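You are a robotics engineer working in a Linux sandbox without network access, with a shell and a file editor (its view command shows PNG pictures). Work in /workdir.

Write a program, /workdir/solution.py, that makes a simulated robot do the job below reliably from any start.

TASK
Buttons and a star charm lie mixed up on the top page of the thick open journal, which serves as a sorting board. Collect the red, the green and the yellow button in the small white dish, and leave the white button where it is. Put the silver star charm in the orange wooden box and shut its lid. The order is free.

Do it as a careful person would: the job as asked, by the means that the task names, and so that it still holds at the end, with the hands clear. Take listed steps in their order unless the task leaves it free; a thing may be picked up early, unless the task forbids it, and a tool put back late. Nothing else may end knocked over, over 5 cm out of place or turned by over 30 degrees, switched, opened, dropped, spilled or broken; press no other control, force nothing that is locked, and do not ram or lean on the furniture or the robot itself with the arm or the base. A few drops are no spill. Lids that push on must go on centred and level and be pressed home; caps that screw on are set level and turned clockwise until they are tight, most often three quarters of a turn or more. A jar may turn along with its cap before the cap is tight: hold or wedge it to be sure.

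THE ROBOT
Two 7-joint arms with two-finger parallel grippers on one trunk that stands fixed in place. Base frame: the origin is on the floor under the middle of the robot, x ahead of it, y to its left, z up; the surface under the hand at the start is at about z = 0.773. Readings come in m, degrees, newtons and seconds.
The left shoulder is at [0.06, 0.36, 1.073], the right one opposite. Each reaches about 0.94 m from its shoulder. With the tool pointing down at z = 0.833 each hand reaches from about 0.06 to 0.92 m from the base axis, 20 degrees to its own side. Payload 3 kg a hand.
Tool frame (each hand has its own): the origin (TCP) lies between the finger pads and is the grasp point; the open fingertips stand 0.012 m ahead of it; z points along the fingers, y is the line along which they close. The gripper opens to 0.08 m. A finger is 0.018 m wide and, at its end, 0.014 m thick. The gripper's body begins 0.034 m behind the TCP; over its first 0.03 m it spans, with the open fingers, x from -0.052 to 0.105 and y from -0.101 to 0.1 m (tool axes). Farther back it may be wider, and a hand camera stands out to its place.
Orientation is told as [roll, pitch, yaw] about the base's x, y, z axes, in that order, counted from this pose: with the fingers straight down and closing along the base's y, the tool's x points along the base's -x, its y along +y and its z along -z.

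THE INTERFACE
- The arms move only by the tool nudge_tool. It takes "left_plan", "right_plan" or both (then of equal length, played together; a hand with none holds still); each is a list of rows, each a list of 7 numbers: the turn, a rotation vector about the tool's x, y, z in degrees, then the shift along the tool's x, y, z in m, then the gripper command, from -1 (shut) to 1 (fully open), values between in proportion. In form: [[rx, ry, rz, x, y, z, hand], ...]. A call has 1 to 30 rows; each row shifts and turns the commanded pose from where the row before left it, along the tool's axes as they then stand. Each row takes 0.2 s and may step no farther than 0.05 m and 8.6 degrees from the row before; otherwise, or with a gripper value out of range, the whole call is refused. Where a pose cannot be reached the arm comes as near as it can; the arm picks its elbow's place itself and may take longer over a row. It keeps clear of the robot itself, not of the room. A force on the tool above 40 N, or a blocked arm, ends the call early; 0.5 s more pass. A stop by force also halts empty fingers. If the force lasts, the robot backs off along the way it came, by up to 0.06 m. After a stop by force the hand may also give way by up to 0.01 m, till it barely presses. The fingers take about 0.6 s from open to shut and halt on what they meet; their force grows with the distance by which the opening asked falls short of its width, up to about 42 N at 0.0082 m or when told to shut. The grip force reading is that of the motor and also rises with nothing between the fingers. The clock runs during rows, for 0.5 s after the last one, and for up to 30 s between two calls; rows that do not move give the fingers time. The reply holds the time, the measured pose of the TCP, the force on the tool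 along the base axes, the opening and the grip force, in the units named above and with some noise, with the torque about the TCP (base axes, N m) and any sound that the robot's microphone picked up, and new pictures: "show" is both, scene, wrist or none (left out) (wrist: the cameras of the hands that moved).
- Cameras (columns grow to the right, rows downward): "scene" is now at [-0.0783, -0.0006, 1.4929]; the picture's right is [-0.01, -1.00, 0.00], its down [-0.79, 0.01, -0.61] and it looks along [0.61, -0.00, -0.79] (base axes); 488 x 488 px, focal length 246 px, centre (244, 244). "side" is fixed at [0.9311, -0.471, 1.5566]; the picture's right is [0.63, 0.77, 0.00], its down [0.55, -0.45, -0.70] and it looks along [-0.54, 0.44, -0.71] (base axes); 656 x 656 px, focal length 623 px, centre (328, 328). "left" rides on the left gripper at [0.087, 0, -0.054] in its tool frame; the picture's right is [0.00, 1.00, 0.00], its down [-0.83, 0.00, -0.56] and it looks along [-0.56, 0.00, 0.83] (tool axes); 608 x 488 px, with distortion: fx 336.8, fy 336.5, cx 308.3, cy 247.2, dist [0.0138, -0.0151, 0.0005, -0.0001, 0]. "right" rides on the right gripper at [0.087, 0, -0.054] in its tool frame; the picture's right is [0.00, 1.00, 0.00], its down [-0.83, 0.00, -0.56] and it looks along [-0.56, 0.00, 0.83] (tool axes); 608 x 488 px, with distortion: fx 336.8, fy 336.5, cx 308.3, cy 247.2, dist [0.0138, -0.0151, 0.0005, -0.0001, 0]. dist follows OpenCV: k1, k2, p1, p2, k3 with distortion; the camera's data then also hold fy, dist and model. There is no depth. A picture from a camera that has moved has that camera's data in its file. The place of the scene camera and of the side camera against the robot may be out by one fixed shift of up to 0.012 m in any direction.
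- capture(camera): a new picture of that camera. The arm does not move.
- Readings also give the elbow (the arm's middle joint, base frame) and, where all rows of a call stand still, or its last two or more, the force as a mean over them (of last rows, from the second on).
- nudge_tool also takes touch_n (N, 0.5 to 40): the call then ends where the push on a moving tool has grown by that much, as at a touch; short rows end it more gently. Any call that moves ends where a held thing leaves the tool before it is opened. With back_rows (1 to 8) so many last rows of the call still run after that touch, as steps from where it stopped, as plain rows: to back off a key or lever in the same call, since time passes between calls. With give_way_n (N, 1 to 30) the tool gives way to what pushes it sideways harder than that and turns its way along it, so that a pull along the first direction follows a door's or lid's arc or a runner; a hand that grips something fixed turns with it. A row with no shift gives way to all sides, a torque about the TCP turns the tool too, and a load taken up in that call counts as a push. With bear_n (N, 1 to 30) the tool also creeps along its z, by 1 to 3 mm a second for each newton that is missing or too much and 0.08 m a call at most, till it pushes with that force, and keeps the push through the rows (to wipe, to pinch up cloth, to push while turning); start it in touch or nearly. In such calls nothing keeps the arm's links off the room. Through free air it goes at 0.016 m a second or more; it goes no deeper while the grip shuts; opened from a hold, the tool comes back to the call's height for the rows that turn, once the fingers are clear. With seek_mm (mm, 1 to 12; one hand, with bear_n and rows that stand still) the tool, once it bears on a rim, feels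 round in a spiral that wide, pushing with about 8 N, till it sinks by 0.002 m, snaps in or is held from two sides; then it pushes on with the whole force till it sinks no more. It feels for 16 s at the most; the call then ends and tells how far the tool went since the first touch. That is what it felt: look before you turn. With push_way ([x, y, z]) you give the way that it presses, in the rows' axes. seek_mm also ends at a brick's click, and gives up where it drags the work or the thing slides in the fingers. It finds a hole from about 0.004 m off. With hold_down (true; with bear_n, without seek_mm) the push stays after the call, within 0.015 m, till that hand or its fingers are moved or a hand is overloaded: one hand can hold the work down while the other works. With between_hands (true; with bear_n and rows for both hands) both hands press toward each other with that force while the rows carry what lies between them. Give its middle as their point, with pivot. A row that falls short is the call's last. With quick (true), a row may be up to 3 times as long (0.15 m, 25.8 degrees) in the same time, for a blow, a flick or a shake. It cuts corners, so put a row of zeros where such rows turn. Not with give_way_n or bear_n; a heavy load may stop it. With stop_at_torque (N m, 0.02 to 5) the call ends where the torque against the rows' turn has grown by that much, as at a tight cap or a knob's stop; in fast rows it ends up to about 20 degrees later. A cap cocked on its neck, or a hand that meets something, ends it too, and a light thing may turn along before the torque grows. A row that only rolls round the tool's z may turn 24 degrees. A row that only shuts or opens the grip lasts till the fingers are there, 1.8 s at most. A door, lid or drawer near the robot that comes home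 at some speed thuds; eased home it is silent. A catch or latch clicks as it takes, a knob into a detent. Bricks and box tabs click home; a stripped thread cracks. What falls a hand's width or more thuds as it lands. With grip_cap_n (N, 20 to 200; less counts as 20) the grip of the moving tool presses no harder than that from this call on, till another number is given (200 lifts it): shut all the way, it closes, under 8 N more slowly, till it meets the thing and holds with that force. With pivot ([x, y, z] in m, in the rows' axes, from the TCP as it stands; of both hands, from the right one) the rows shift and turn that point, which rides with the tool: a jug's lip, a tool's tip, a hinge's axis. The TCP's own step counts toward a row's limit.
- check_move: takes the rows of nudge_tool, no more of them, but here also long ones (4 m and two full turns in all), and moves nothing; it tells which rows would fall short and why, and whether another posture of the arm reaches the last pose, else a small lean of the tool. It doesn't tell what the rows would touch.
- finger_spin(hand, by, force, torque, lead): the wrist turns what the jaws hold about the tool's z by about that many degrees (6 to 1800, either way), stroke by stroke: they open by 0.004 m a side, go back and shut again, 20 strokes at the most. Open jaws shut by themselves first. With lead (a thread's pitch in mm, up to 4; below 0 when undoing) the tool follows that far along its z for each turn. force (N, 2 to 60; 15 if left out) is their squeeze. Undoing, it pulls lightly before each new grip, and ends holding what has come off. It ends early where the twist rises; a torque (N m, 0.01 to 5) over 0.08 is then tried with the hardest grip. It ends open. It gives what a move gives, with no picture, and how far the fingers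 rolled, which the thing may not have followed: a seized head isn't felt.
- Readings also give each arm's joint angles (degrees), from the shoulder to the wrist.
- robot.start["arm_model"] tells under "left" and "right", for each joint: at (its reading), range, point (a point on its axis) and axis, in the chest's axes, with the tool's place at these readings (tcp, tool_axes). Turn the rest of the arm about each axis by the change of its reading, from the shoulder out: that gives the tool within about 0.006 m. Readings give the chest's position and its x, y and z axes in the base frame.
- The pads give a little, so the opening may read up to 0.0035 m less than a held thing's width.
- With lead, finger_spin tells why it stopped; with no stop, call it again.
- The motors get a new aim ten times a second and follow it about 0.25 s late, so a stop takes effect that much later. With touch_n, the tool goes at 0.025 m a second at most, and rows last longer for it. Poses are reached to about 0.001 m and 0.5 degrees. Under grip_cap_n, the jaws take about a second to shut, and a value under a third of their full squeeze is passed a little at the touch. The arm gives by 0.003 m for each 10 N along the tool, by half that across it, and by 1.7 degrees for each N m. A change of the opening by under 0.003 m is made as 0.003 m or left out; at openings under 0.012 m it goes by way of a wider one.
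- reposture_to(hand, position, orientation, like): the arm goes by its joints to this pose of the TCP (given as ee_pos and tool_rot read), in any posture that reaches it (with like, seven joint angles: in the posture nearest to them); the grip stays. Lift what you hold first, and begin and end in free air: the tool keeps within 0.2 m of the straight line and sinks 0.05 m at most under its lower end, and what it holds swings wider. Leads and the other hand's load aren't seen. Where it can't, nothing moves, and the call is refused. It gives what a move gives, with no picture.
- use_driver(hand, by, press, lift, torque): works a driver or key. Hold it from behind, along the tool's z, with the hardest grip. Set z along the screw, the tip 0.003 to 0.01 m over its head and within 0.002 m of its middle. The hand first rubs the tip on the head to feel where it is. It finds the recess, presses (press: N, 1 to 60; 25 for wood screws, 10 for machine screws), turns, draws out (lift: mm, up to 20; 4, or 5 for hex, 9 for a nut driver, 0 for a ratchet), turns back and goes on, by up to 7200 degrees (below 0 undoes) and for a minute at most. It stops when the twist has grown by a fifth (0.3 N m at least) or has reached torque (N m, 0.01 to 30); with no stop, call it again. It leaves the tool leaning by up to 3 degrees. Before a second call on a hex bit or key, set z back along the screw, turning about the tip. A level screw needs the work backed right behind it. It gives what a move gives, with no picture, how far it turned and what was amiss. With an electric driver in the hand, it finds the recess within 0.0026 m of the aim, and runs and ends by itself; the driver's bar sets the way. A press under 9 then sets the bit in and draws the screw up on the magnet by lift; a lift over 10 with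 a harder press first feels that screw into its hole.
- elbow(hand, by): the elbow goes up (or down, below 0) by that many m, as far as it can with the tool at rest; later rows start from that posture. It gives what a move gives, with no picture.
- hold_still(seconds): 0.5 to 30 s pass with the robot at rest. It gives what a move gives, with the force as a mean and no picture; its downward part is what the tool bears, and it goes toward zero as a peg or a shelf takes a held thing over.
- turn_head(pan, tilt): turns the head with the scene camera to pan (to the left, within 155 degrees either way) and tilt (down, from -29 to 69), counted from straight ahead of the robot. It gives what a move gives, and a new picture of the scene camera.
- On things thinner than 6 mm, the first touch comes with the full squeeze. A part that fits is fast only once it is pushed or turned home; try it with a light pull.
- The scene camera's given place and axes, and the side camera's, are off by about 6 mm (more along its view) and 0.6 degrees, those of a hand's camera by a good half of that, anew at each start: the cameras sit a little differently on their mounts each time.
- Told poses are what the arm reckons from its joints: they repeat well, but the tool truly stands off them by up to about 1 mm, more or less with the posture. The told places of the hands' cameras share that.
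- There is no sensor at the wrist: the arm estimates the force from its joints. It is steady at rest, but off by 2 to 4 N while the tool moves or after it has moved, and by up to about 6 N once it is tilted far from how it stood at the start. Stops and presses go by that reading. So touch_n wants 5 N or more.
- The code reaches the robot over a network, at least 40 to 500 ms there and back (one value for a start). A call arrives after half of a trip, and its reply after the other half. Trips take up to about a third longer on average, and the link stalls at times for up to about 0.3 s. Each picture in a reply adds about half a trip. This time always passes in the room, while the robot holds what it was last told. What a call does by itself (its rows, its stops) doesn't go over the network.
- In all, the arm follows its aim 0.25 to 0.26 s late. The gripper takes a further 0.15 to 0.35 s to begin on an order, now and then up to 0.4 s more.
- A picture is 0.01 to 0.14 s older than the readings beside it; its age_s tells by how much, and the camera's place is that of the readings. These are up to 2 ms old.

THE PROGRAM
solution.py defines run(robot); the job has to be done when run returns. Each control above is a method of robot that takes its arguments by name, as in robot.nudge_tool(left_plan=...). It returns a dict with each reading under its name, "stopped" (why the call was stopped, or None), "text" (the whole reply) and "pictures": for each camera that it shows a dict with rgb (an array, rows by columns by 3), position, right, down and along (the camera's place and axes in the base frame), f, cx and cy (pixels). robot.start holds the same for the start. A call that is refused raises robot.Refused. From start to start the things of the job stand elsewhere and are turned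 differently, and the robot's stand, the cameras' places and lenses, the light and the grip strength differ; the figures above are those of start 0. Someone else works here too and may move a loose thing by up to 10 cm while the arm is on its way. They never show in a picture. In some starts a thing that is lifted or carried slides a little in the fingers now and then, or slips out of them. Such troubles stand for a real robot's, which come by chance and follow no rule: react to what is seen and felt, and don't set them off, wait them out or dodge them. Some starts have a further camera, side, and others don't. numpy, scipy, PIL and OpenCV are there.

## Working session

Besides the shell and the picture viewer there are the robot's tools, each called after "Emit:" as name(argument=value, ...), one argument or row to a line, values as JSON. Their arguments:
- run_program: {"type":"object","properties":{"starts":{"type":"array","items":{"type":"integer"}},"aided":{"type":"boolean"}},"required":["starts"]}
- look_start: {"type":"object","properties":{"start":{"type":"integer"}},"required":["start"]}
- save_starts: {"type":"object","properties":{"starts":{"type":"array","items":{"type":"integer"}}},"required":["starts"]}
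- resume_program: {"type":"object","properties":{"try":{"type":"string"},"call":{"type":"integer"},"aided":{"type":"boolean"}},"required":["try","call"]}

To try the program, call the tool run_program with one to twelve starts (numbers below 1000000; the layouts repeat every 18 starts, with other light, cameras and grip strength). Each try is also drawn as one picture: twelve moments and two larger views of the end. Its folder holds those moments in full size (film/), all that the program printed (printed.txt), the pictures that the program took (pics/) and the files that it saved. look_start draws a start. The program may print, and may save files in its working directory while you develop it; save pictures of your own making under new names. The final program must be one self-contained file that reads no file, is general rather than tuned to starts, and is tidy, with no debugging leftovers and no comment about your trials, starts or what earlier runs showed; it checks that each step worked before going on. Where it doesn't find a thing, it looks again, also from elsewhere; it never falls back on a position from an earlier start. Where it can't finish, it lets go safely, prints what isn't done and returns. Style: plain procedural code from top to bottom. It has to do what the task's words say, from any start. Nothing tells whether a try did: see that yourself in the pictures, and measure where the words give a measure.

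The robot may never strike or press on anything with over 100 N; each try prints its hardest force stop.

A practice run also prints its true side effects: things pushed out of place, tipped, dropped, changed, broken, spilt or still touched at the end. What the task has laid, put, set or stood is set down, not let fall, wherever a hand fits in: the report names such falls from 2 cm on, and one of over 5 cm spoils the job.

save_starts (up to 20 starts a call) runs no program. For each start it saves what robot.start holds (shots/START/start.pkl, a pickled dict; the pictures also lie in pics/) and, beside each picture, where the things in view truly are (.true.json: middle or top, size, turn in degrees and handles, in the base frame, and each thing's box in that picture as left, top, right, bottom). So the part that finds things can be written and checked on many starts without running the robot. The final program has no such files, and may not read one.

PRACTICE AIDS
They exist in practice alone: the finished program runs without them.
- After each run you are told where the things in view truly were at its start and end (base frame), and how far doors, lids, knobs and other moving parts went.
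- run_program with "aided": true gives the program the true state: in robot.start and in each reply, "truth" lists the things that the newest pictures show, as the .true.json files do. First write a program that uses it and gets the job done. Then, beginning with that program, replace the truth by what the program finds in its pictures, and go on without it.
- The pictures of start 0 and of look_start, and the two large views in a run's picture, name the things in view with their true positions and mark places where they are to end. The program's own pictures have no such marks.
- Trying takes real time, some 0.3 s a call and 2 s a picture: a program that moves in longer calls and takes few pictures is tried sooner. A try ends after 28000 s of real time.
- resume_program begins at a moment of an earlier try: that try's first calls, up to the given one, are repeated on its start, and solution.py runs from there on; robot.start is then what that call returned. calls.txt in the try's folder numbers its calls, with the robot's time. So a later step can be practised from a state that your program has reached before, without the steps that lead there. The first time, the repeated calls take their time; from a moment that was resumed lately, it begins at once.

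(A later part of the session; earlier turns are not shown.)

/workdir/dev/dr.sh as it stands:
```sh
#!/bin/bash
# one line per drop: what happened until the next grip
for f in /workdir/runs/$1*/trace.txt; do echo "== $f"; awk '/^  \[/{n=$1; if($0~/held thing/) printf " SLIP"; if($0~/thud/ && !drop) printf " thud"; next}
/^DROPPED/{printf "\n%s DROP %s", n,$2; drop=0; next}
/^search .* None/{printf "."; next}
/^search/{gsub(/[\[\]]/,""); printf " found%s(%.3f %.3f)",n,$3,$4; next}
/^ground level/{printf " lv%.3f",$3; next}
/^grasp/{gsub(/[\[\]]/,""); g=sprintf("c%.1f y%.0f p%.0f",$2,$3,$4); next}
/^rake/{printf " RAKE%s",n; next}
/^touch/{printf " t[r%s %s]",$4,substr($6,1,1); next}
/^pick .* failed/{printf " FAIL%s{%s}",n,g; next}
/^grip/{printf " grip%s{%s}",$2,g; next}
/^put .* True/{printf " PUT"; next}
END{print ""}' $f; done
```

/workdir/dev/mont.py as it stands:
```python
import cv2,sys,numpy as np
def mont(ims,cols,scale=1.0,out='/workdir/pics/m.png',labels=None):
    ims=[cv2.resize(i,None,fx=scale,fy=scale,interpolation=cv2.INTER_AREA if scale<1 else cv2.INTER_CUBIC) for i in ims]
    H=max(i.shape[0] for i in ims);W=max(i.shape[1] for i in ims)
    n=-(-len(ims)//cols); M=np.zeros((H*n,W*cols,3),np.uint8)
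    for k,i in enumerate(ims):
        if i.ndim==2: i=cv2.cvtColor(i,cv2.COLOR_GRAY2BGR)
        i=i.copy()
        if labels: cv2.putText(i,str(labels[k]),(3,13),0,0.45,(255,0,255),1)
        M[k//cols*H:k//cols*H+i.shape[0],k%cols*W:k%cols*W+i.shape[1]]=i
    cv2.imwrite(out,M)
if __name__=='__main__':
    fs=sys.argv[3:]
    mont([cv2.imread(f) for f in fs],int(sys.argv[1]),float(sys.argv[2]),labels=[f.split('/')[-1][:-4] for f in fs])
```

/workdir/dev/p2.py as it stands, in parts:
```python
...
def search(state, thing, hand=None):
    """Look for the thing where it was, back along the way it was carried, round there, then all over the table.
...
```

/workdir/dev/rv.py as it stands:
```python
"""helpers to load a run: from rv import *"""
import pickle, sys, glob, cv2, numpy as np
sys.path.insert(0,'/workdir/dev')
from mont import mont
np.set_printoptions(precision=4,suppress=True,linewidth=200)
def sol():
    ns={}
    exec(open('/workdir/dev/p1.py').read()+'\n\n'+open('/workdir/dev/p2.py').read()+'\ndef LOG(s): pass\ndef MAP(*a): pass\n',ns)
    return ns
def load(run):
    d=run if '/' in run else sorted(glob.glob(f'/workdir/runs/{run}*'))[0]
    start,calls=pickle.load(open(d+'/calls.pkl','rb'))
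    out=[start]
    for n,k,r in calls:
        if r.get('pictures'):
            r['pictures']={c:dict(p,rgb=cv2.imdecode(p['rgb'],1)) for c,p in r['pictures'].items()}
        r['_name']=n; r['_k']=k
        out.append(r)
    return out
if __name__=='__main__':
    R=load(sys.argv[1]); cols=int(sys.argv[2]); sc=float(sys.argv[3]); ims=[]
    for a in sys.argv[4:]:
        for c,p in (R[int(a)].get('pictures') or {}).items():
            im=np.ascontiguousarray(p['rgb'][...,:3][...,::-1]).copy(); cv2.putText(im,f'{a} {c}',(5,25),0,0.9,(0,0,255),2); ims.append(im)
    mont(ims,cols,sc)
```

Emit:
run_program(
  starts=[54008,54009,54012,54014,54015],
  aided=true,
)

```text
start 54008: the program ran to its end; ended at 373 s after 139 calls; force stops 1, the hardest at 40 N; side effects: none; picture: runs/026_start54008/film.png
truly, at the start (base frame, m): star charm middle [0.62, -0.012, 0.824], turned -90.0 degrees; wooden trinket box middle [0.37, 0.118, 0.774], turned 20.0 degrees; trinket box lid middle [0.353, 0.165, 0.821], turned to 110.0 degrees (shut 0.0, open 110.0); button middle [0.617, -0.074, 0.824], turned -90.0 degrees; trinket dish middle [0.367, -0.142, 0.773], turned -119.0 degrees; button middle [0.674, -0.058, 0.824], turned -90.0 degrees; button middle [0.732, -0.042, 0.824], turned -90.0 degrees; chipboard backing board middle [0.667, -0.202, 0.773], turned -90.0 degrees; sea picture sheet middle [0.679, -0.269, 0.775], its own corners [[0.559, -0.189, 0.775], [0.59, -0.382, 0.774], [0.796, -0.346, 0.774], [0.767, -0.159, 0.775]], 100% lying open; creased pop-up paper middle [0.71, -0.266, 0.781], its own corners [[0.692, -0.245, 0.776], [0.688, -0.284, 0.776], [0.727, -0.287, 0.776], [0.731, -0.248, 0.776]], 99% lying open; jellyfish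 page middle [0.701, -0.24, 0.775], its own corners [[0.624, -0.113, 0.775], [0.608, -0.355, 0.774], [0.774, -0.368, 0.774], [0.796, -0.124, 0.775]], 100% lying open; kelp chipboard shape middle [0.55, -0.261, 0.775], turned -90.0 degrees; sailing boat chipboard shape middle [0.548, -0.217, 0.775], turned -90.0 degrees; rope border sticker middle [0.671, -0.295, 0.774], its own corners [[0.528, -0.289, 0.774], [0.528, -0.3, 0.774], [0.815, -0.3, 0.774], [0.815, -0.289, 0.774]], 100% lying open; lighthouse chipboard shape middle [0.562, -0.18, 0.775], turned -90.0 degrees; jellyfish chipboard shape middle [0.655, -0.158, 0.775], turned -90.0 degrees
truly, at the end (base frame, m): star charm middle [0.371, 0.109, 0.765], turned 91.0 degrees; wooden trinket box middle [0.37, 0.118, 0.774], turned 20.0 degrees; trinket box lid middle [0.37, 0.118, 0.791], turned to -0.0 degrees (shut 0.0, open 110.0); button middle [0.356, -0.15, 0.766], turned -92.0 degrees; trinket dish middle [0.367, -0.142, 0.773], turned -119.0 degrees; button middle [0.368, -0.131, 0.766], turned -51.0 degrees; button middle [0.379, -0.149, 0.768], turned -146.0 degrees; glue cap middle [0.662, -0.46, 0.935], turned 162.0 degrees; blank hang tag middle [0.535, 0.48, 0.761], turned -88.0 degrees; kelp sticker middle [0.543, -0.404, 0.774], its own corners [[0.529, -0.375, 0.774], [0.529, -0.432, 0.774], [0.557, -0.432, 0.774], [0.557, -0.375, 0.774]], 100% lying open; eraser middle [0.52, 0.35, 0.766], turned -70.0 degrees; fair winds sticker middle [0.576, -0.404, 0.774], its own corners [[0.564, -0.375, 0.774], [0.563, -0.432, 0.774], [0.588, -0.432, 0.774], [0.588, -0.375, 0.774]], 100% lying open; glue bottle middle [0.662, -0.46, 0.858], turned 162.0 degrees; bone folder middle [0.55, -0.621, 0.776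], turned -78.0 degrees; starfish sticker middle [0.571, -0.342, 0.774], its own corners [[0.551, -0.316, 0.774], [0.551, -0.368, 0.774], [0.601, -0.368, 0.774], [0.601, -0.316, 0.774]], 100% lying open; blank hang tag middle [0.615, 0.48, 0.761], turned -94.0 degrees
truly, parts that move: trinket box lid turns from 0 (shut) to 110 (open) degrees: 110 at the start, -0 to 110 on the way, -0 at the end; journal cover turns from 0 (shut) to 190 (open) degrees: 190 at the start, 190 to 190 on the way, 190 at the end; first journal insert turns from 0 (shut) to 180 (open) degrees: -0 at the start, -0 to -0 on the way, 0 at the end; second journal insert turns from 0 (shut) to 175 (open) degrees: -0 at the start, -0 to -0 on the way, -0 at the end; third journal insert turns from 0 (shut) to 160 (open) degrees: -0 at the start, -0 to -0 on the way, -0 at the end
Done.

start 54009: the program ran to its end; ended at 386 s after 154 calls; force stops 0; side effects: none; picture: runs/026_start54009/film.png
truly, at the start (base frame, m): star charm middle [0.72, -0.012, 0.824], turned -90.0 degrees; wooden trinket box middle [0.438, 0.276, 0.774], turned -4.0 degrees; trinket box lid middle [0.442, 0.326, 0.821], turned to 110.0 degrees (shut 0.0, open 110.0); button middle [0.717, -0.074, 0.824], turned -90.0 degrees; trinket dish middle [0.475, -0.198, 0.773], turned -144.0 degrees; button middle [0.774, -0.058, 0.824], turned -90.0 degrees; button middle [0.832, -0.042, 0.824], turned -90.0 degrees; first journal insert middle [0.764, -0.023, 0.817], turned to -0.0 degrees (shut 0.0, open 180.0); seahorse chipboard shape middle [0.66, -0.151, 0.775], turned -90.0 degrees; lighthouse chipboard shape middle [0.662, -0.18, 0.775], turned -90.0 degrees; second journal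 insert middle [0.766, -0.023, 0.806], turned to -0.0 degrees (shut 0.0, open 175.0); sailing boat chipboard shape middle [0.648, -0.217, 0.775], turned -90.0 degrees; jellyfish chipboard shape middle [0.755, -0.158, 0.775], turned -90.0 degrees; third journal insert middle [0.768, -0.026, 0.794], turned to -0.0 degrees (shut 0.0, open 160.0); button middle [0.797, 0.01, 0.824], turned -90.0 degrees; chipboard backing board middle [0.767, -0.202, 0.773], turned -90.0 degrees
truly, at the end (base frame, m): star charm middle [0.44, 0.264, 0.765], turned -41.0 degrees; wooden trinket box middle [0.438, 0.276, 0.774], turned -4.0 degrees; trinket box lid middle [0.438, 0.276, 0.791], turned to -0.0 degrees (shut 0.0, open 110.0); button middle [0.46, -0.199, 0.766], turned -94.0 degrees; trinket dish middle [0.475, -0.198, 0.773], turned -144.0 degrees; button middle [0.478, -0.185, 0.766], turned -57.0 degrees; button middle [0.482, -0.21, 0.766], turned -78.0 degrees; star charm middle [0.41, 0.27, 0.765], turned 5.0 degrees; star charm middle [0.467, 0.267, 0.765], turned 44.0 degrees; blank hang tag middle [0.635, 0.48, 0.761], turned -88.0 degrees; kelp sticker middle [0.643, -0.404, 0.774], its own corners [[0.629, -0.375, 0.774], [0.629, -0.432, 0.774], [0.657, -0.432, 0.774], [0.657, -0.375, 0.774]], 100% lying open; eraser middle [0.62, 0.35, 0.766], turned -70.0 degrees; glue cap middle [0.762, -0.46, 0.935], turned 162.0 degrees; bone folder middle [0.65, -0.62, 0.776], turned -78.0 degrees; fair winds sticker middle [0.676, -0.404, 0.774], its own corners [[0.664, -0.375, 0.774], [0.664, -0.432, 0.774], [0.688, -0.432, 0.774], [0.688, -0.375, 0.774]], 100% lying open
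truly, parts that move: trinket box lid turns from 0 (shut) to 110 (open) degrees: 110 at the start, -0 to 110 on the way, -0 at the end; first journal insert turns from 0 (shut) to 180 (open) degrees: -0 at the start, -0 to -0 on the way, 0 at the end; second journal insert turns from 0 (shut) to 175 (open) degrees: -0 at the start, -0 to -0 on the way, -0 at the end; third journal insert turns from 0 (shut) to 160 (open) degrees: -0 at the start, -0 to -0 on the way, -0 at the end; journal cover turns from 0 (shut) to 190 (open) degrees: 190 at the start, 190 to 190 on the way, 190 at the end
Done.

start 54012: the program ran to its end; ended at 317 s after 128 calls; force stops 1, the hardest at 40 N; side effects: none; picture: runs/026_start54012/film.png
truly, at the start (base frame, m): star charm middle [0.62, -0.062, 0.824], turned -90.0 degrees; wooden trinket box middle [0.341, 0.131, 0.774], turned -31.0 degrees; trinket box lid middle [0.366, 0.174, 0.821], turned to 110.0 degrees (shut 0.0, open 110.0); button middle [0.617, -0.124, 0.824], turned -90.0 degrees; trinket dish middle [0.306, -0.127, 0.773], turned 115.0 degrees; button middle [0.674, -0.108, 0.824], turned -90.0 degrees; button middle [0.732, -0.092, 0.824], turned -90.0 degrees; first journal insert middle [0.664, -0.073, 0.817], turned to -0.0 degrees (shut 0.0, open 180.0); jellyfish chipboard shape middle [0.655, -0.208, 0.775], turned -90.0 degrees; seahorse chipboard shape middle [0.56, -0.201, 0.775], turned -90.0 degrees; lighthouse chipboard shape middle [0.562, -0.23, 0.775], turned -90.0 degrees; second journal insert middle [0.666, -0.073, 0.806], turned to -0.0 degrees (shut 0.0, open 175.0); chipboard backing board middle [0.667, -0.252, 0.773], turned -90.0 degrees; third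 journal insert middle [0.668, -0.076, 0.794], turned to -0.0 degrees (shut 0.0, open 160.0); striped paper square middle [0.722, -0.231, 0.777], its own corners [[0.696, -0.218, 0.777], [0.71, -0.257, 0.777], [0.748, -0.244, 0.777], [0.735, -0.205, 0.777]], 100% lying open; sailing boat chipboard shape middle [0.548, -0.267, 0.775], turned -90.0 degrees
truly, at the end (base frame, m): star charm middle [0.337, 0.121, 0.765], turned -66.0 degrees; wooden trinket box middle [0.341, 0.131, 0.774], turned -31.0 degrees; trinket box lid middle [0.341, 0.131, 0.791], turned to -0.0 degrees (shut 0.0, open 110.0); button middle [0.29, -0.126, 0.766], turned -90.0 degrees; trinket dish middle [0.306, -0.127, 0.773], turned 115.0 degrees; button middle [0.31, -0.116, 0.766], turned -18.0 degrees; button middle [0.309, -0.142, 0.766], turned -78.0 degrees; glue cap middle [0.662, -0.51, 0.935], turned 162.0 degrees; kelp sticker middle [0.543, -0.454, 0.774], its own corners [[0.529, -0.425, 0.774], [0.529, -0.482, 0.774], [0.557, -0.482, 0.774], [0.557, -0.425, 0.774]], 100% lying open; blank hang tag middle [0.535, 0.43, 0.761], turned -88.0 degrees; fair winds sticker middle [0.576, -0.454, 0.774], its own corners [[0.564, -0.425, 0.774], [0.564, -0.482, 0.774], [0.588, -0.482, 0.774], [0.588, -0.425, 0.774]], 100% lying open; starfish sticker middle [0.571, -0.392, 0.774], its own corners [[0.551, -0.366, 0.774], [0.551, -0.418, 0.774], [0.601, -0.418, 0.774], [0.601, -0.366, 0.774]], 100% lying open; glue bottle middle [0.662, -0.51, 0.858], turned 162.0 degrees; eraser middle [0.52, 0.3, 0.766], turned -70.0 degrees; kelp chipboard shape middle [0.55, -0.31, 0.775], turned -90.0 degrees; herring sticker middle [0.62, -0.455, 0.774], its own corners [[0.596, -0.427, 0.774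], [0.596, -0.482, 0.774], [0.644, -0.482, 0.774], [0.644, -0.427, 0.774]], 100% lying open
truly, parts that move: trinket box lid turns from 0 (shut) to 110 (open) degrees: 110 at the start, -0 to 110 on the way, -0 at the end; first journal insert turns from 0 (shut) to 180 (open) degrees: -0 at the start, -0 to -0 on the way, 0 at the end; second journal insert turns from 0 (shut) to 175 (open) degrees: -0 at the start, -0 to -0 on the way, -0 at the end; third journal insert turns from 0 (shut) to 160 (open) degrees: -0 at the start, -0 to -0 on the way, -0 at the end; journal cover turns from 0 (shut) to 190 (open) degrees: 190 at the start, 190 to 190 on the way, 190 at the end
Done.

start 54014: the program ran to its end; ended at 336 s after 124 calls; force stops 0; side effects: none; picture: runs/026_start54014/film.png
truly, at the start (base frame, m): star charm middle [0.72, -0.062, 0.824], turned -90.0 degrees; wooden trinket box middle [0.416, -0.116, 0.774], turned 27.0 degrees; trinket box lid middle [0.393, -0.071, 0.821], turned to 110.0 degrees (shut 0.0, open 110.0); button middle [0.717, -0.124, 0.824], turned -90.0 degrees; trinket dish middle [0.485, -0.272, 0.773], turned 26.0 degrees; button middle [0.774, -0.108, 0.824], turned -90.0 degrees; button middle [0.832, -0.092, 0.824], turned -90.0 degrees; journal cover middle [0.736, 0.04, 0.81], turned to 190.0 degrees (shut 0.0, open 190.0); eraser middle [0.62, 0.3, 0.766], turned -70.0 degrees; button middle [0.797, -0.04, 0.824], turned -90.0 degrees; first journal insert middle [0.764, -0.073, 0.817], turned to -0.0 degrees (shut 0.0, open 180.0); second journal insert middle [0.766, -0.073, 0.806], turned to -0.0 degrees (shut 0.0, open 175.0); blank hang tag middle [0.635, 0.43, 0.761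], turned -88.0 degrees; blank hang tag middle [0.715, 0.43, 0.761], turned -94.0 degrees; ink pad lid middle [0.9, 0.33, 0.777], turned -90.0 degrees; glue cap middle [0.762, -0.51, 0.935], turned 162.0 degrees
truly, at the end (base frame, m): star charm middle [0.42, -0.126, 0.765], turned 27.0 degrees; wooden trinket box middle [0.416, -0.116, 0.774], turned 27.0 degrees; trinket box lid middle [0.416, -0.116, 0.791], turned to -0.0 degrees (shut 0.0, open 110.0); button middle [0.467, -0.274, 0.766], turned -88.0 degrees; trinket dish middle [0.485, -0.272, 0.773], turned 26.0 degrees; button middle [0.491, -0.264, 0.766], turned -101.0 degrees; button middle [0.493, -0.282, 0.768], turned -131.0 degrees; kelp sticker middle [0.643, -0.454, 0.774], its own corners [[0.629, -0.425, 0.774], [0.629, -0.482, 0.774], [0.657, -0.482, 0.774], [0.657, -0.425, 0.774]], 100% lying open; blank hang tag middle [0.635, 0.43, 0.761], turned -88.0 degrees; glue cap middle [0.762, -0.51, 0.935], turned 162.0 degrees; fair winds sticker middle [0.676, -0.454, 0.774], its own corners [[0.664, -0.425, 0.774], [0.664, -0.482, 0.774], [0.688, -0.482, 0.774], [0.688, -0.425, 0.774]], 100% lying open; starfish sticker middle [0.671, -0.392, 0.774], its own corners [[0.651, -0.366, 0.774], [0.651, -0.418, 0.774], [0.701, -0.418, 0.774], [0.701, -0.366, 0.774]], 100% lying open; eraser middle [0.62, 0.3, 0.766], turned -70.0 degrees; kelp chipboard shape middle [0.649, -0.31, 0.775], turned -90.0 degrees
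truly, parts that move: trinket box lid turns from 0 (shut) to 110 (open) degrees: 110 at the start, -0 to 110 on the way, -0 at the end; journal cover turns from 0 (shut) to 190 (open) degrees: 190 at the start, 190 to 190 on the way, 190 at the end; first journal insert turns from 0 (shut) to 180 (open) degrees: -0 at the start, -0 to -0 on the way, -0 at the end; second journal insert turns from 0 (shut) to 175 (open) degrees: -0 at the start, -0 to -0 on the way, -0 at the end; third journal insert turns from 0 (shut) to 160 (open) degrees: -0 at the start, -0 to -0 on the way, -0 at the end
Done.

start 54015: the program ran to its end; ended at 489 s after 193 calls; force stops 0; side effects: none; picture: runs/026_start54015/film.png
truly, at the start (base frame, m): star charm middle [0.62, -0.012, 0.824], turned -90.0 degrees; wooden trinket box middle [0.393, 0.257, 0.774], turned 79.0 degrees; trinket box lid middle [0.344, 0.267, 0.821], turned to 110.0 degrees (shut 0.0, open 110.0); button middle [0.617, -0.074, 0.824], turned -90.0 degrees; trinket dish middle [0.381, -0.204, 0.773], turned 69.0 degrees; button middle [0.674, -0.058, 0.824], turned -90.0 degrees; button middle [0.732, -0.042, 0.824], turned -90.0 degrees; seahorse chipboard shape middle [0.56, -0.151, 0.775], turned -90.0 degrees; lighthouse chipboard shape middle [0.562, -0.18, 0.775], turned -90.0 degrees; sailing boat chipboard shape middle [0.548, -0.217, 0.775], turned -90.0 degrees; kelp chipboard shape middle [0.55, -0.261, 0.775], turned -90.0 degrees; first journal insert middle [0.664, -0.023, 0.817], turned to -0.0 degrees (shut 0.0, open 180.0); jellyfish chipboard shape middle [0.655, -0.158, 0.775], turned -90.0 degrees; second journal insert middle [0.666, -0.024, 0.806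], turned to -0.0 degrees (shut 0.0, open 175.0); chipboard backing board middle [0.667, -0.202, 0.773], turned -90.0 degrees; third journal insert middle [0.668, -0.026, 0.794], turned to -0.0 degrees (shut 0.0, open 160.0)
truly, at the end (base frame, m): star charm middle [0.404, 0.255, 0.765], turned 79.0 degrees; wooden trinket box middle [0.393, 0.257, 0.774], turned 79.0 degrees; trinket box lid middle [0.344, 0.267, 0.821], turned to 110.0 degrees (shut 0.0, open 110.0); button middle [0.368, -0.216, 0.766], turned -112.0 degrees; trinket dish middle [0.381, -0.205, 0.773], turned 69.0 degrees; button middle [0.379, -0.197, 0.766], turned -30.0 degrees; button middle [0.39, -0.213, 0.768], turned -14.0 degrees; glue cap middle [0.662, -0.46, 0.935], turned 162.0 degrees; blank hang tag middle [0.535, 0.48, 0.761], turned -88.0 degrees; kelp sticker middle [0.543, -0.407, 0.774], its own corners [[0.528, -0.378, 0.774], [0.529, -0.436, 0.774], [0.557, -0.435, 0.774], [0.556, -0.378, 0.774]], 100% lying open; star charm middle [0.406, 0.285, 0.765], turned 128.0 degrees; eraser middle [0.52, 0.35, 0.766], turned -70.0 degrees; fair winds sticker middle [0.575, -0.406, 0.774], its own corners [[0.563, -0.378, 0.774], [0.564, -0.435, 0.774], [0.588, -0.435, 0.774], [0.587, -0.378, 0.774]], 100% lying open; glue bottle middle [0.662, -0.46, 0.858], turned 162.0 degrees; bone folder middle [0.55, -0.621, 0.776], turned -78.0 degrees; starfish sticker middle [0.57, -0.345, 0.774], its own corners [[0.549, -0.32, 0.774], [0.55, -0.371, 0.774], [0.6, -0.371, 0.774], [0.6, -0.319, 0.774]], 100% lying open
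truly, parts that move: trinket box lid turns from 0 (shut) to 110 (open) degrees: 110 at the start, 110 to 110 on the way, 110 at the end; first journal insert turns from 0 (shut) to 180 (open) degrees: -0 at the start, -0 to -0 on the way, 0 at the end; second journal insert turns from 0 (shut) to 175 (open) degrees: -0 at the start, -0 to -0 on the way, -0 at the end; third journal insert turns from 0 (shut) to 160 (open) degrees: -0 at the start, -0 to -0 on the way, -0 at the end; journal cover turns from 0 (shut) to 190 (open) degrees: 190 at the start, 190 to 190 on the way, 190 at the end
Not done: the lid is not shut.
```

```bash
cd /workdir; dev/dr.sh 026 | cut -c1-330
```

```text
== /workdir/runs/026_start54008/trace.txt
 found[5](0.621 -0.018) FAIL[8]{c1.2 y-36 p0} found[10](0.626 -0.015) lv0.823 t[r-0.5 T] grip0.0206{c1.0 y-72 p0}
[22] DROP star. found[27](0.592 -0.002) lv0.825 t[r-1.8 T] t[r0.0 T] grip0.0203{c1.6 y-71 p0} PUT thud found[52](0.615 -0.075) t[r1.4 T] grip0.0206{c0.7 y137 p0}
[61] DROP red found[63](0.511 -0.107) lv0.770 t[r2.7 T] t[r1.1 T] grip0.0203{c1.2 y35 p0} PUT found[82](0.673 -0.058) t[r1.6 T] grip0.0203{c0.3 y81 p0}
[91] DROP green found[93](0.546 -0.097) lv0.772 t[r0.8 T] grip0.0203{c2.3 y26 p-6} PUT found[110](0.731 -0.043) t[r1.0 T] grip0.0203{c0.9 y149 p0}
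[119] DROP yellow. found[122](0.529 -0.098) lv0.773 t[r0.6 T] grip0.0203{c0.8 y34 p0} PUT
== /workdir/runs/026_start54009/trace.txt
 found[8](0.719 -0.013) t[r-0.1 T] grip0.0202{c1.0 y-72 p0} thud
[19] DROP star found[21](0.533 0.183) lv0.764 t[r-3.0 T] t[r0.0 T] grip0.0202{c0.8 y35 p0} PUT thud found[48](0.717 -0.074) t[r1.4 T] grip0.0203{c0.8 y63 p0}
[57] DROP red found[59](0.596 -0.137) lv0.772 t[r1.8 T] grip0.0202{c2.5 y6 p3} PUT found[75](0.775 -0.058) t[r1.4 T] grip0.0203{c0.7 y-79 p0}
[84] DROP green found[86](0.581 -0.143) lv0.764 FAIL[94]{c1.9 y15 p0} found[96](0.581 -0.144) lv0.761 RAKE[99] FAIL[104]{c3.6 y-12 p0}. found[107](0.555 -0.145) lv0.761 t[r-1.2 T] grip0.0203{c0.8 y40 p0} PUT found[126](0.833 -0.042) t[r0.5 T] grip0.0202{c2.7 y31 p-15}
[135] DROP yellow found[137](0.761 -0.075) lv0.822 t[r0.0 T] grip0.0202{c1.1 y109 p0} PUT
== /workdir/runs/026_start54012/trace.txt
 found[6](0.620 -0.068) t[r-2.1 T] t[r0.0 T] grip0.0206{c1.5 y-37 p0} thud
[19] DROP star found[21](0.440 0.058) lv0.761 t[r-0.2 T] grip0.0206{c2.4 y35 p0} PUT thud found[43](0.614 -0.126) t[r0.3 T] grip0.0206{c0.8 y60 p0} thud
[52] DROP red found[54](0.373 -0.128) lv0.761 t[r-1.0 F] grip0.0203{c3.2 y-6 p-12} PUT found[71](0.672 -0.107) t[r0.4 T] grip0.0203{c0.9 y-69 p0}
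[80] DROP green. found[83](0.598 -0.112) lv0.822 t[r0.4 T] grip0.0203{c0.8 y-7 p0} PUT found[100](0.730 -0.093) t[r-0.1 T] grip0.0203{c0.9 y74 p0} thud
[109] DROP yellow found[111](0.410 -0.124) lv0.760 t[r0.2 T] grip0.0203{c0.6 y93 p0} PUT
== /workdir/runs/026_start54014/trace.txt
 found[4](0.719 -0.059) t[r0.6 T] grip0.0202{c0.8 y-36 p0} thud
[13] DROP star found[15](0.568 -0.089) lv0.763 t[r-2.8 T] t[r0.1 T] grip0.0204{c2.7 y-0 p0} PUT thud found[40](0.715 -0.124) t[r1.6 T] grip0.0203{c0.8 y127 p0}
[49] DROP red found[51](0.630 -0.183) lv0.775 t[r-0.5 T] grip0.0202{c2.3 y16 p3} PUT found[67](0.773 -0.108) t[r1.7 T] grip0.0204{c0.4 y76 p0}
[76] DROP green. found[79](0.663 -0.172) lv0.772 t[r1.4 T] grip0.0202{c3.4 y71 p-9} PUT found[96](0.832 -0.092) t[r0.9 T] grip0.0203{c2.1 y65 p-12}
[105] DROP yellow found[107](0.601 -0.218) lv0.774 t[r0.2 T] grip0.0202{c3.1 y-6 p0} PUT
== /workdir/runs/026_start54015/trace.txt
 found[5](0.618 -0.018) t[r-0.2 F] grip0.0205{c0.7 y-108 p0} thud
[14] DROP star.. found[18](0.520 0.104) lv0.774 RAKE[21] FAIL[26]{c5.1 y0 p3} found[28](0.510 0.114) lv0.774 t[r-1.0 T] grip0.0205{c8.4 y3 p-6} PUT found[67](0.617 -0.075) t[r0.7 T] grip0.0205{c0.8 y-227 p0} thud
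[76] DROP red found[78](0.542 -0.120) lv0.772 t[r1.4 T] grip0.0205{c3.0 y62 p-9} PUT found[97](0.673 -0.060) t[r0.9 T] grip0.0205{c0.8 y68 p0}
[106] DROP green found[108](0.562 -0.110) lv0.774 RAKE[111] FAIL[116]{c6.0 y7 p0}. found[119](0.559 -0.123) lv0.773 t[r1.6 T] t[r0.0 T] grip0.0{c3.5 y56 p-9} FAIL[131]{c3.5 y56 p-9} found[133](0.562 -0.119) lv0.774 RAKE[136] FAIL[141]{c4.6 y19 p-6}. found[144](0.561 -0.120) lv0.773 t[r-0.4 T] grip0.0205{c4.0 y-97 p27} PUT found[
[172] DROP yellow found[174](0.525 -0.138) lv0.773 t[r2.2 T] grip0.0205{c3.4 y73 p0} PUT
```

```bash
cd /workdir; awk '/put star True/{f=1} f{print} /search red/{if(f) exit}' runs/026_start54015/trace.txt | cut -c1-200 | head -60; grep -B6 -A2 -h -E "40 N|above 40|exceed" runs/026_start540{08,12}/trace.txt | cut -c1-220
```

```text
put star True at [0.4019 0.2558 0.8091]
  [46] nudge left n7 t144.9 [0.3615, 0.262, 0.8901] [0.2, 0.1, 168.8] w0.0357 PIC  
spot box [array([  0.3916,   0.2565,   0.761 , 168.5266, 110.    ])] []
  [47] nudge left n4 t148.2 [0.3233, 0.2703, 0.8904] [-0.2, 0.0, 168.8] w0.0 PIC  
spot box [array([  0.3919,   0.2566,   0.7601, 168.4717, 110.    ])] []
lid box [  0.3919   0.2566   0.7601 168.4717 110.    ] was [  0.3916   0.2565   0.761  168.5266 110.    ]
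  [48] nudge left n1 t149.4 [0.3233, 0.2702, 0.8903] [-0.1, -0.1, 168.8] w0.0   
  [49] nudge left n10 t150.2 [0.3233, 0.2702, 0.8903] [-0.1, -0.1, 168.8] w0.0   
  [50] nudge left n23 t155.5 [0.4025, 0.2547, 0.8215] [-0.1, -0.2, 168.8] w0.0   
  [51] nudge left n7 t157.5 [0.4029, 0.2528, 0.8014] [0.2, 0.5, 168.7] w0.0   
lid touched False rise -5.6
  [52] nudge left n8 t159.5 [0.3236, 0.2713, 0.8905] [-0.1, 0.0, 168.7] w0.0 PIC  
spot box [array([  0.3917,   0.2564,   0.7599, 168.436 , 110.    ])] []
lid box [  0.3917   0.2564   0.76   168.436  110.    ] was [  0.3919   0.2566   0.7601 168.4717 110.    ]
  [53] nudge left n1 t161.0 [0.3241, 0.2708, 0.8905] [-0.1, -0.1, 168.7] w0.0   
  [54] nudge left n10 t161.8 [0.3243, 0.2707, 0.8895] [-0.1, -0.1, 168.7] w0.0   
  [55] nudge left n22 t166.9 [0.4042, 0.2542, 0.8211] [-0.1, -0.1, 168.7] w0.0   
  [56] nudge left n7 t168.9 [0.4027, 0.2547, 0.8003] [0.1, 0.2, 168.7] w0.0   
lid touched False rise -5.8
  [57] nudge left n8 t170.9 [0.3249, 0.2708, 0.8894] [0.0, 0.4, 168.7] w0.0 PIC  
spot box [array([  0.3913,   0.2561,   0.7593, 168.4259, 110.    ])] []
lid box [  0.3914   0.2561   0.76   168.4259 110.    ] was [  0.3917   0.2564   0.76   168.436  110.    ]
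  [58] nudge left n2 t172.3 [0.325, 0.2707, 0.8895] [0.1, 0.3, 168.7] w0.0   
  [59] nudge left n10 t173.1 [0.3241, 0.2703, 0.8895] [0.1, 0.3, 168.7] w0.0   
  [60] nudge left n22 t178.1 [0.4037, 0.255, 0.8201] [-0.3, 0.0, 168.7] w0.0   
  [61] nudge left n7 t180.2 [0.4034, 0.2534, 0.7996] [0.1, -0.2, 168.7] w0.0   
lid touched False rise -6.4
  [62] nudge left n8 t182.2 [0.3236, 0.2706, 0.8903] [0.0, 0.0, 168.7] w0.0 PIC  
spot box [array([  0.3918,   0.2561,   0.7596, 168.4098, 110.    ])] []
lid box [  0.3919   0.2561   0.76   168.4098 110.    ] was [  0.3914   0.2561   0.76   168.4259 110.    ]
  [63] nudge left n1 t183.6 [0.3238, 0.2701, 0.8899] [0.1, -0.1, 168.7] w0.0   
  [64] nudge left n10 t184.4 [0.3238, 0.2701, 0.8899] [0.1, -0.1, 168.7] w0.0   
  [65] nudge left n22 t189.5 [0.4034, 0.2536, 0.8212] [-0.1, 0.2, 168.7] w0.0   
  [66] nudge left n8 t191.7 [0.4037, 0.254, 0.8] [-0.1, 0.2, 168.7] w0.0   
lid touched False rise -6.0
  [67] nudge left n16 t195.7 [0.6178, -0.0728, 0.9804] [0.2, -0.3, 168.9] w0.0361 PIC  
spot red [array([ 0.6169, -0.0754,  0.8255])] []
search red [ 0.6169 -0.0754  0.8255]
  [67] nudge right n6 t212.8 [0.5161, -0.1006, 0.8571] [0.2, 3.1, 34.8] w0.036 PIC  
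spot red [array([ 0.5138, -0.1032,  0.7729])] []
grasp [ 1.2459 34.7946  0.    ] 0.000
  [68] nudge right n12 t216.4 [0.5163, -0.1025, 0.8124] [-0.3, 0.2, 34.7] w0.036 PIC  
spot red [array([ 0.5139, -0.103 ,  0.7723])] []
  [69] nudge right n5 t218.3 [0.5153, -0.1017, 0.7923] [0.1, -0.1, 34.7] w0.036   
  [70] nudge right n10 t220.0 [0.5156, -0.1015, 0.7846] [0.1, 0.0, 34.7] w0.036 PIC  stopped in row 5 (right hand): the force on the tool passed its limit at 40 N (the reading
touch red rise 2.7 seen True off -2.3 -0.5 yaw 35 pitch 0 pose [ 0.514  -0.1032  0.7726]
  [71] nudge right n4 t221.6 [0.5156, -0.1015, 0.7927] [0.1, 0.0, 34.7] w0.036   
--
  [59] nudge right n4 t162.8 [0.3565, -0.1261, 0.8497] [0.0, -12.0, -5.6] w0.036 PIC  
spot red [] []
grasp [  3.2451  -5.6    -12.    ] 0.128
  [60] nudge right n12 t166.5 [0.3663, -0.1257, 0.8042] [-0.1, -12.0, -5.5] w0.036 PIC  
spot red [] []
  [61] nudge right n4 t168.2 [0.3696, -0.1276, 0.7856] [0.0, -12.0, -5.6] w0.036   
  [62] nudge right n10 t170.0 [0.3726, -0.1269, 0.7739] [0.0, -12.0, -5.5] w0.036 PIC  stopped in row 6 (right hand): the force on the tool passed its limit at 40 N (the reading
touch red rise -1.0 seen False off -0.0 -0.3 yaw -6 pitch -12 pose [ 0.3715 -0.1271  0.7603]
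  [63] nudge right n1 t171.6 [0.3725, -0.1269, 0.774] [0.0, -12.0, -5.5] w0.0203   
```

```bash
cd /workdir/dev; python3 - <<'E'
from rv import *
R=load('026_start54015')
for n in (47,48,49): print(n,R[n]['stopped'],R[n]['left_joint angles'],R[n]['left_wrist_force'], R[n]['left_elbow'])
print(R[49]['text'][:900]); print(np.array(R[49]['_k']['left_plan'])[:2],{k:v for k,v in R[49]['_k'].items() if k!='left_plan'})
print(R[0]['arm_model']['left']['range'])
R=load('026_start54008'); print(R[70]['text'][:420])
E
```

```text
47 None [-117.7, 40.7, 120.0, 173.7, -54.3, 44.3, -136.7] [-0.9, 1.9, 3.0] [0.0422, 0.548, 1.34]
48 None [-117.6, 40.7, 119.9, 173.6, -54.2, 44.3, -136.8] [-1.1, 1.0, 2.9] [0.0422, 0.548, 1.34]
49 None [-117.6, 40.7, 119.9, 173.6, -54.2, 44.3, -136.8] [-1.3, 0.9, 3.0] [0.0422, 0.548, 1.34]
t: 150.2
left_ee_pos: [0.3233, 0.2702, 0.8903]
left_tool_rot: [-0.1, -0.1, 168.8]
left_wrist_force: [-1.3, 0.9, 3.0]
left_wrist_torque: [-0.18, -0.14, 0.06]
left_gripper_width: 0.0
left_gripper_force: 16.6
left_joint angles: [-117.6, 40.7, 119.9, 173.6, -54.2, 44.3, -136.8]
left_elbow: [0.0422, 0.548, 1.34]
left hand out of reach, approached as far as the arm can: row 1 (row 1: the arm would meet the robot's body; short by 0.005 m and 0.0 degrees)
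right_ee_pos: [0.3596, -0.48, 1.0738]
right_tool_rot: [-0.1, 0.4, 0.0]
right_wrist_force: [-0.6, 0.2, -0.5]
right_wrist_torque: [-0.02, -0.07, -0.04]
right_gripper_width: 0.0802
right_gripper_force: 0.0
right_joint angles: [0.7, -44.2, -20.3, 155.4, -15.3, 68.1, -8.1]
right_elbow: [-0.1041, -0.3909, 1.3531]
left joints allow a turn about the tool's z of: [0.0, -250.0]
chest position: [-0.0, -0.0, 1.0729]
chest axes: [[1.0, 0.0, 0.0], [0.0, 1.0,
[[-0.01    0.01    0.     -0.0025 -0.      0.0038 -1.    ]
 [-0.01    0.01    0.     -0.0025 -0.      0.0038 -1.    ]] {'touch_n': 10}
[[-164.0, 164.0], [-99.0, 99.0], [-164.0, 164.0], [6.0, 174.0], [-164.0, 164.0], [-33.0, 179.0], [-209.0, 119.0]]
t: 220.0
left_ee_pos: [0.3613, 0.48, 1.0724]
left_tool_rot: [-0.2, 0.1, -0.3]
left_wrist_force: [-1.8, 1.6, -1.0]
left_wrist_torque: [-0.17, -0.16, 0.11]
left_gripper_width: 0.08
left_gripper_force: 0.1
left_joint angles: [-7.1, -42.4, -13.4, 155.8, -9.7, 66.3, -13.4]
left_elbow: [-0.095, 0.36, 1.361]
right_ee_pos: [0.5156, -0.1015, 0.7846]
right_tool_rot: [0.1, 0.0, 34.7]
right_wrist_force: [0.3, 0.2, 0.7]
right_wri
```

```bash
cd /workdir/dev; cat > oor.py <<'E'
from rv import *
import re,os
for d in sorted(glob.glob('/workdir/runs/0*')):
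    k=int(os.path.basename(d)[:3])
    if not os.path.exists(d+'/calls.pkl') or (sys.argv[1:] and k<int(sys.argv[1])): continue
    _,C=pickle.load(open(d+'/calls.pkl','rb')); out=[]
    for i,(n,a,r) in enumerate(C):
        m=re.search(r'(left|right) hand out of reach.*\(row \d+: ([^;]*); short by ([\d.]+) m and ([\d.]+)',r['text'])
        if m:
            h=m[1]; p=r[h+'_ee_pos']; out.append(f"[{i+1}]{h[0]} r{np.hypot(p[0]-.06,abs(p[1]-(.36 if h=='left' else -.36))):.2f} z{p[2]:.2f} {m[2][-14:]} {m[3]}/{m[4]}")
        elif 'out of reach' in r['text']: out.append(f'[{i+1}]?')
    if out: print(os.path.basename(d),len(out),'; '.join(out[:3]))
E
python3 oor.py | cut -c1-200; python3 - <<'E'
from rv import *
R=load('026_start54008'); print(R[70]['stopped'],R[69]['right_wrist_force'],R[70]['_k'].keys(), np.array(R[70]['_k']['right_plan'])[0])
import os
for d in sorted(glob.glob('/workdir/runs/02[456]*')):
    _,C=pickle.load(open(d+'/calls.pkl','rb'))
    print(os.path.basename(d)[4:],[round(min(np.hypot(r[h+'_ee_pos'][0]-.06,r[h+'_ee_pos'][1]-y) for n,a,r in C if r.get(h+'_ee_pos')),2) for h,y in(('left',.36),('right',-.36))],end=' ')
E
```

```text
026_start54015 16 [22]l r0.49 z0.90  the shoulder) 0.004/4.0; [23]l r0.49 z0.90  the shoulder) 0.006/1.0; [24]l r0.49 z0.90  the shoulder) 0.005/1.0
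stopped in row 5 (right hand): the force on the tool passed its limit at 40 N (the readings are from after the stop); the commanded pose is now the measured one [1.3, -1.0, -0.5] dict_keys(['right_plan', 'show', 'touch_n']) [ 0.0125  0.0125 -0.0118 -0.     -0.      0.0028 -0.1   ]
start18002 [np.float64(0.32), np.float64(0.32)] start18005 [np.float64(0.32), np.float64(0.32)] start18010 [np.float64(0.32), np.float64(0.32)] start18011 [np.float64(0.28), np.float64(0.32)] start18013 [np.float64(0.31), np.float64(0.32)] start18016 [np.float64(0.27), np.float64(0.32)] start36000 [np.float64(0.32), np.float64(0.32)] start36001 [np.float64(0.31), np.float64(0.32)] start36003 [np.float64(0.32), np.float64(0.32)] start36004 [np.float64(0.32), np.float64(0.32)] start36006 [np.float64(0.32), np.float64(0.32)] start36007 [np.float64(0.32), np.float64(0.31)] start54008 [np.float64(0.32), np.float64(0.32)] start54009 [np.float64(0.32), np.float64(0.32)] start54012 [np.float64(0.32), np.float64(0.32)] start54014 [np.float64(0.32), np.float64(0.32)] start54015 [np.float64(0.28), np.float64(0.32)] 
```

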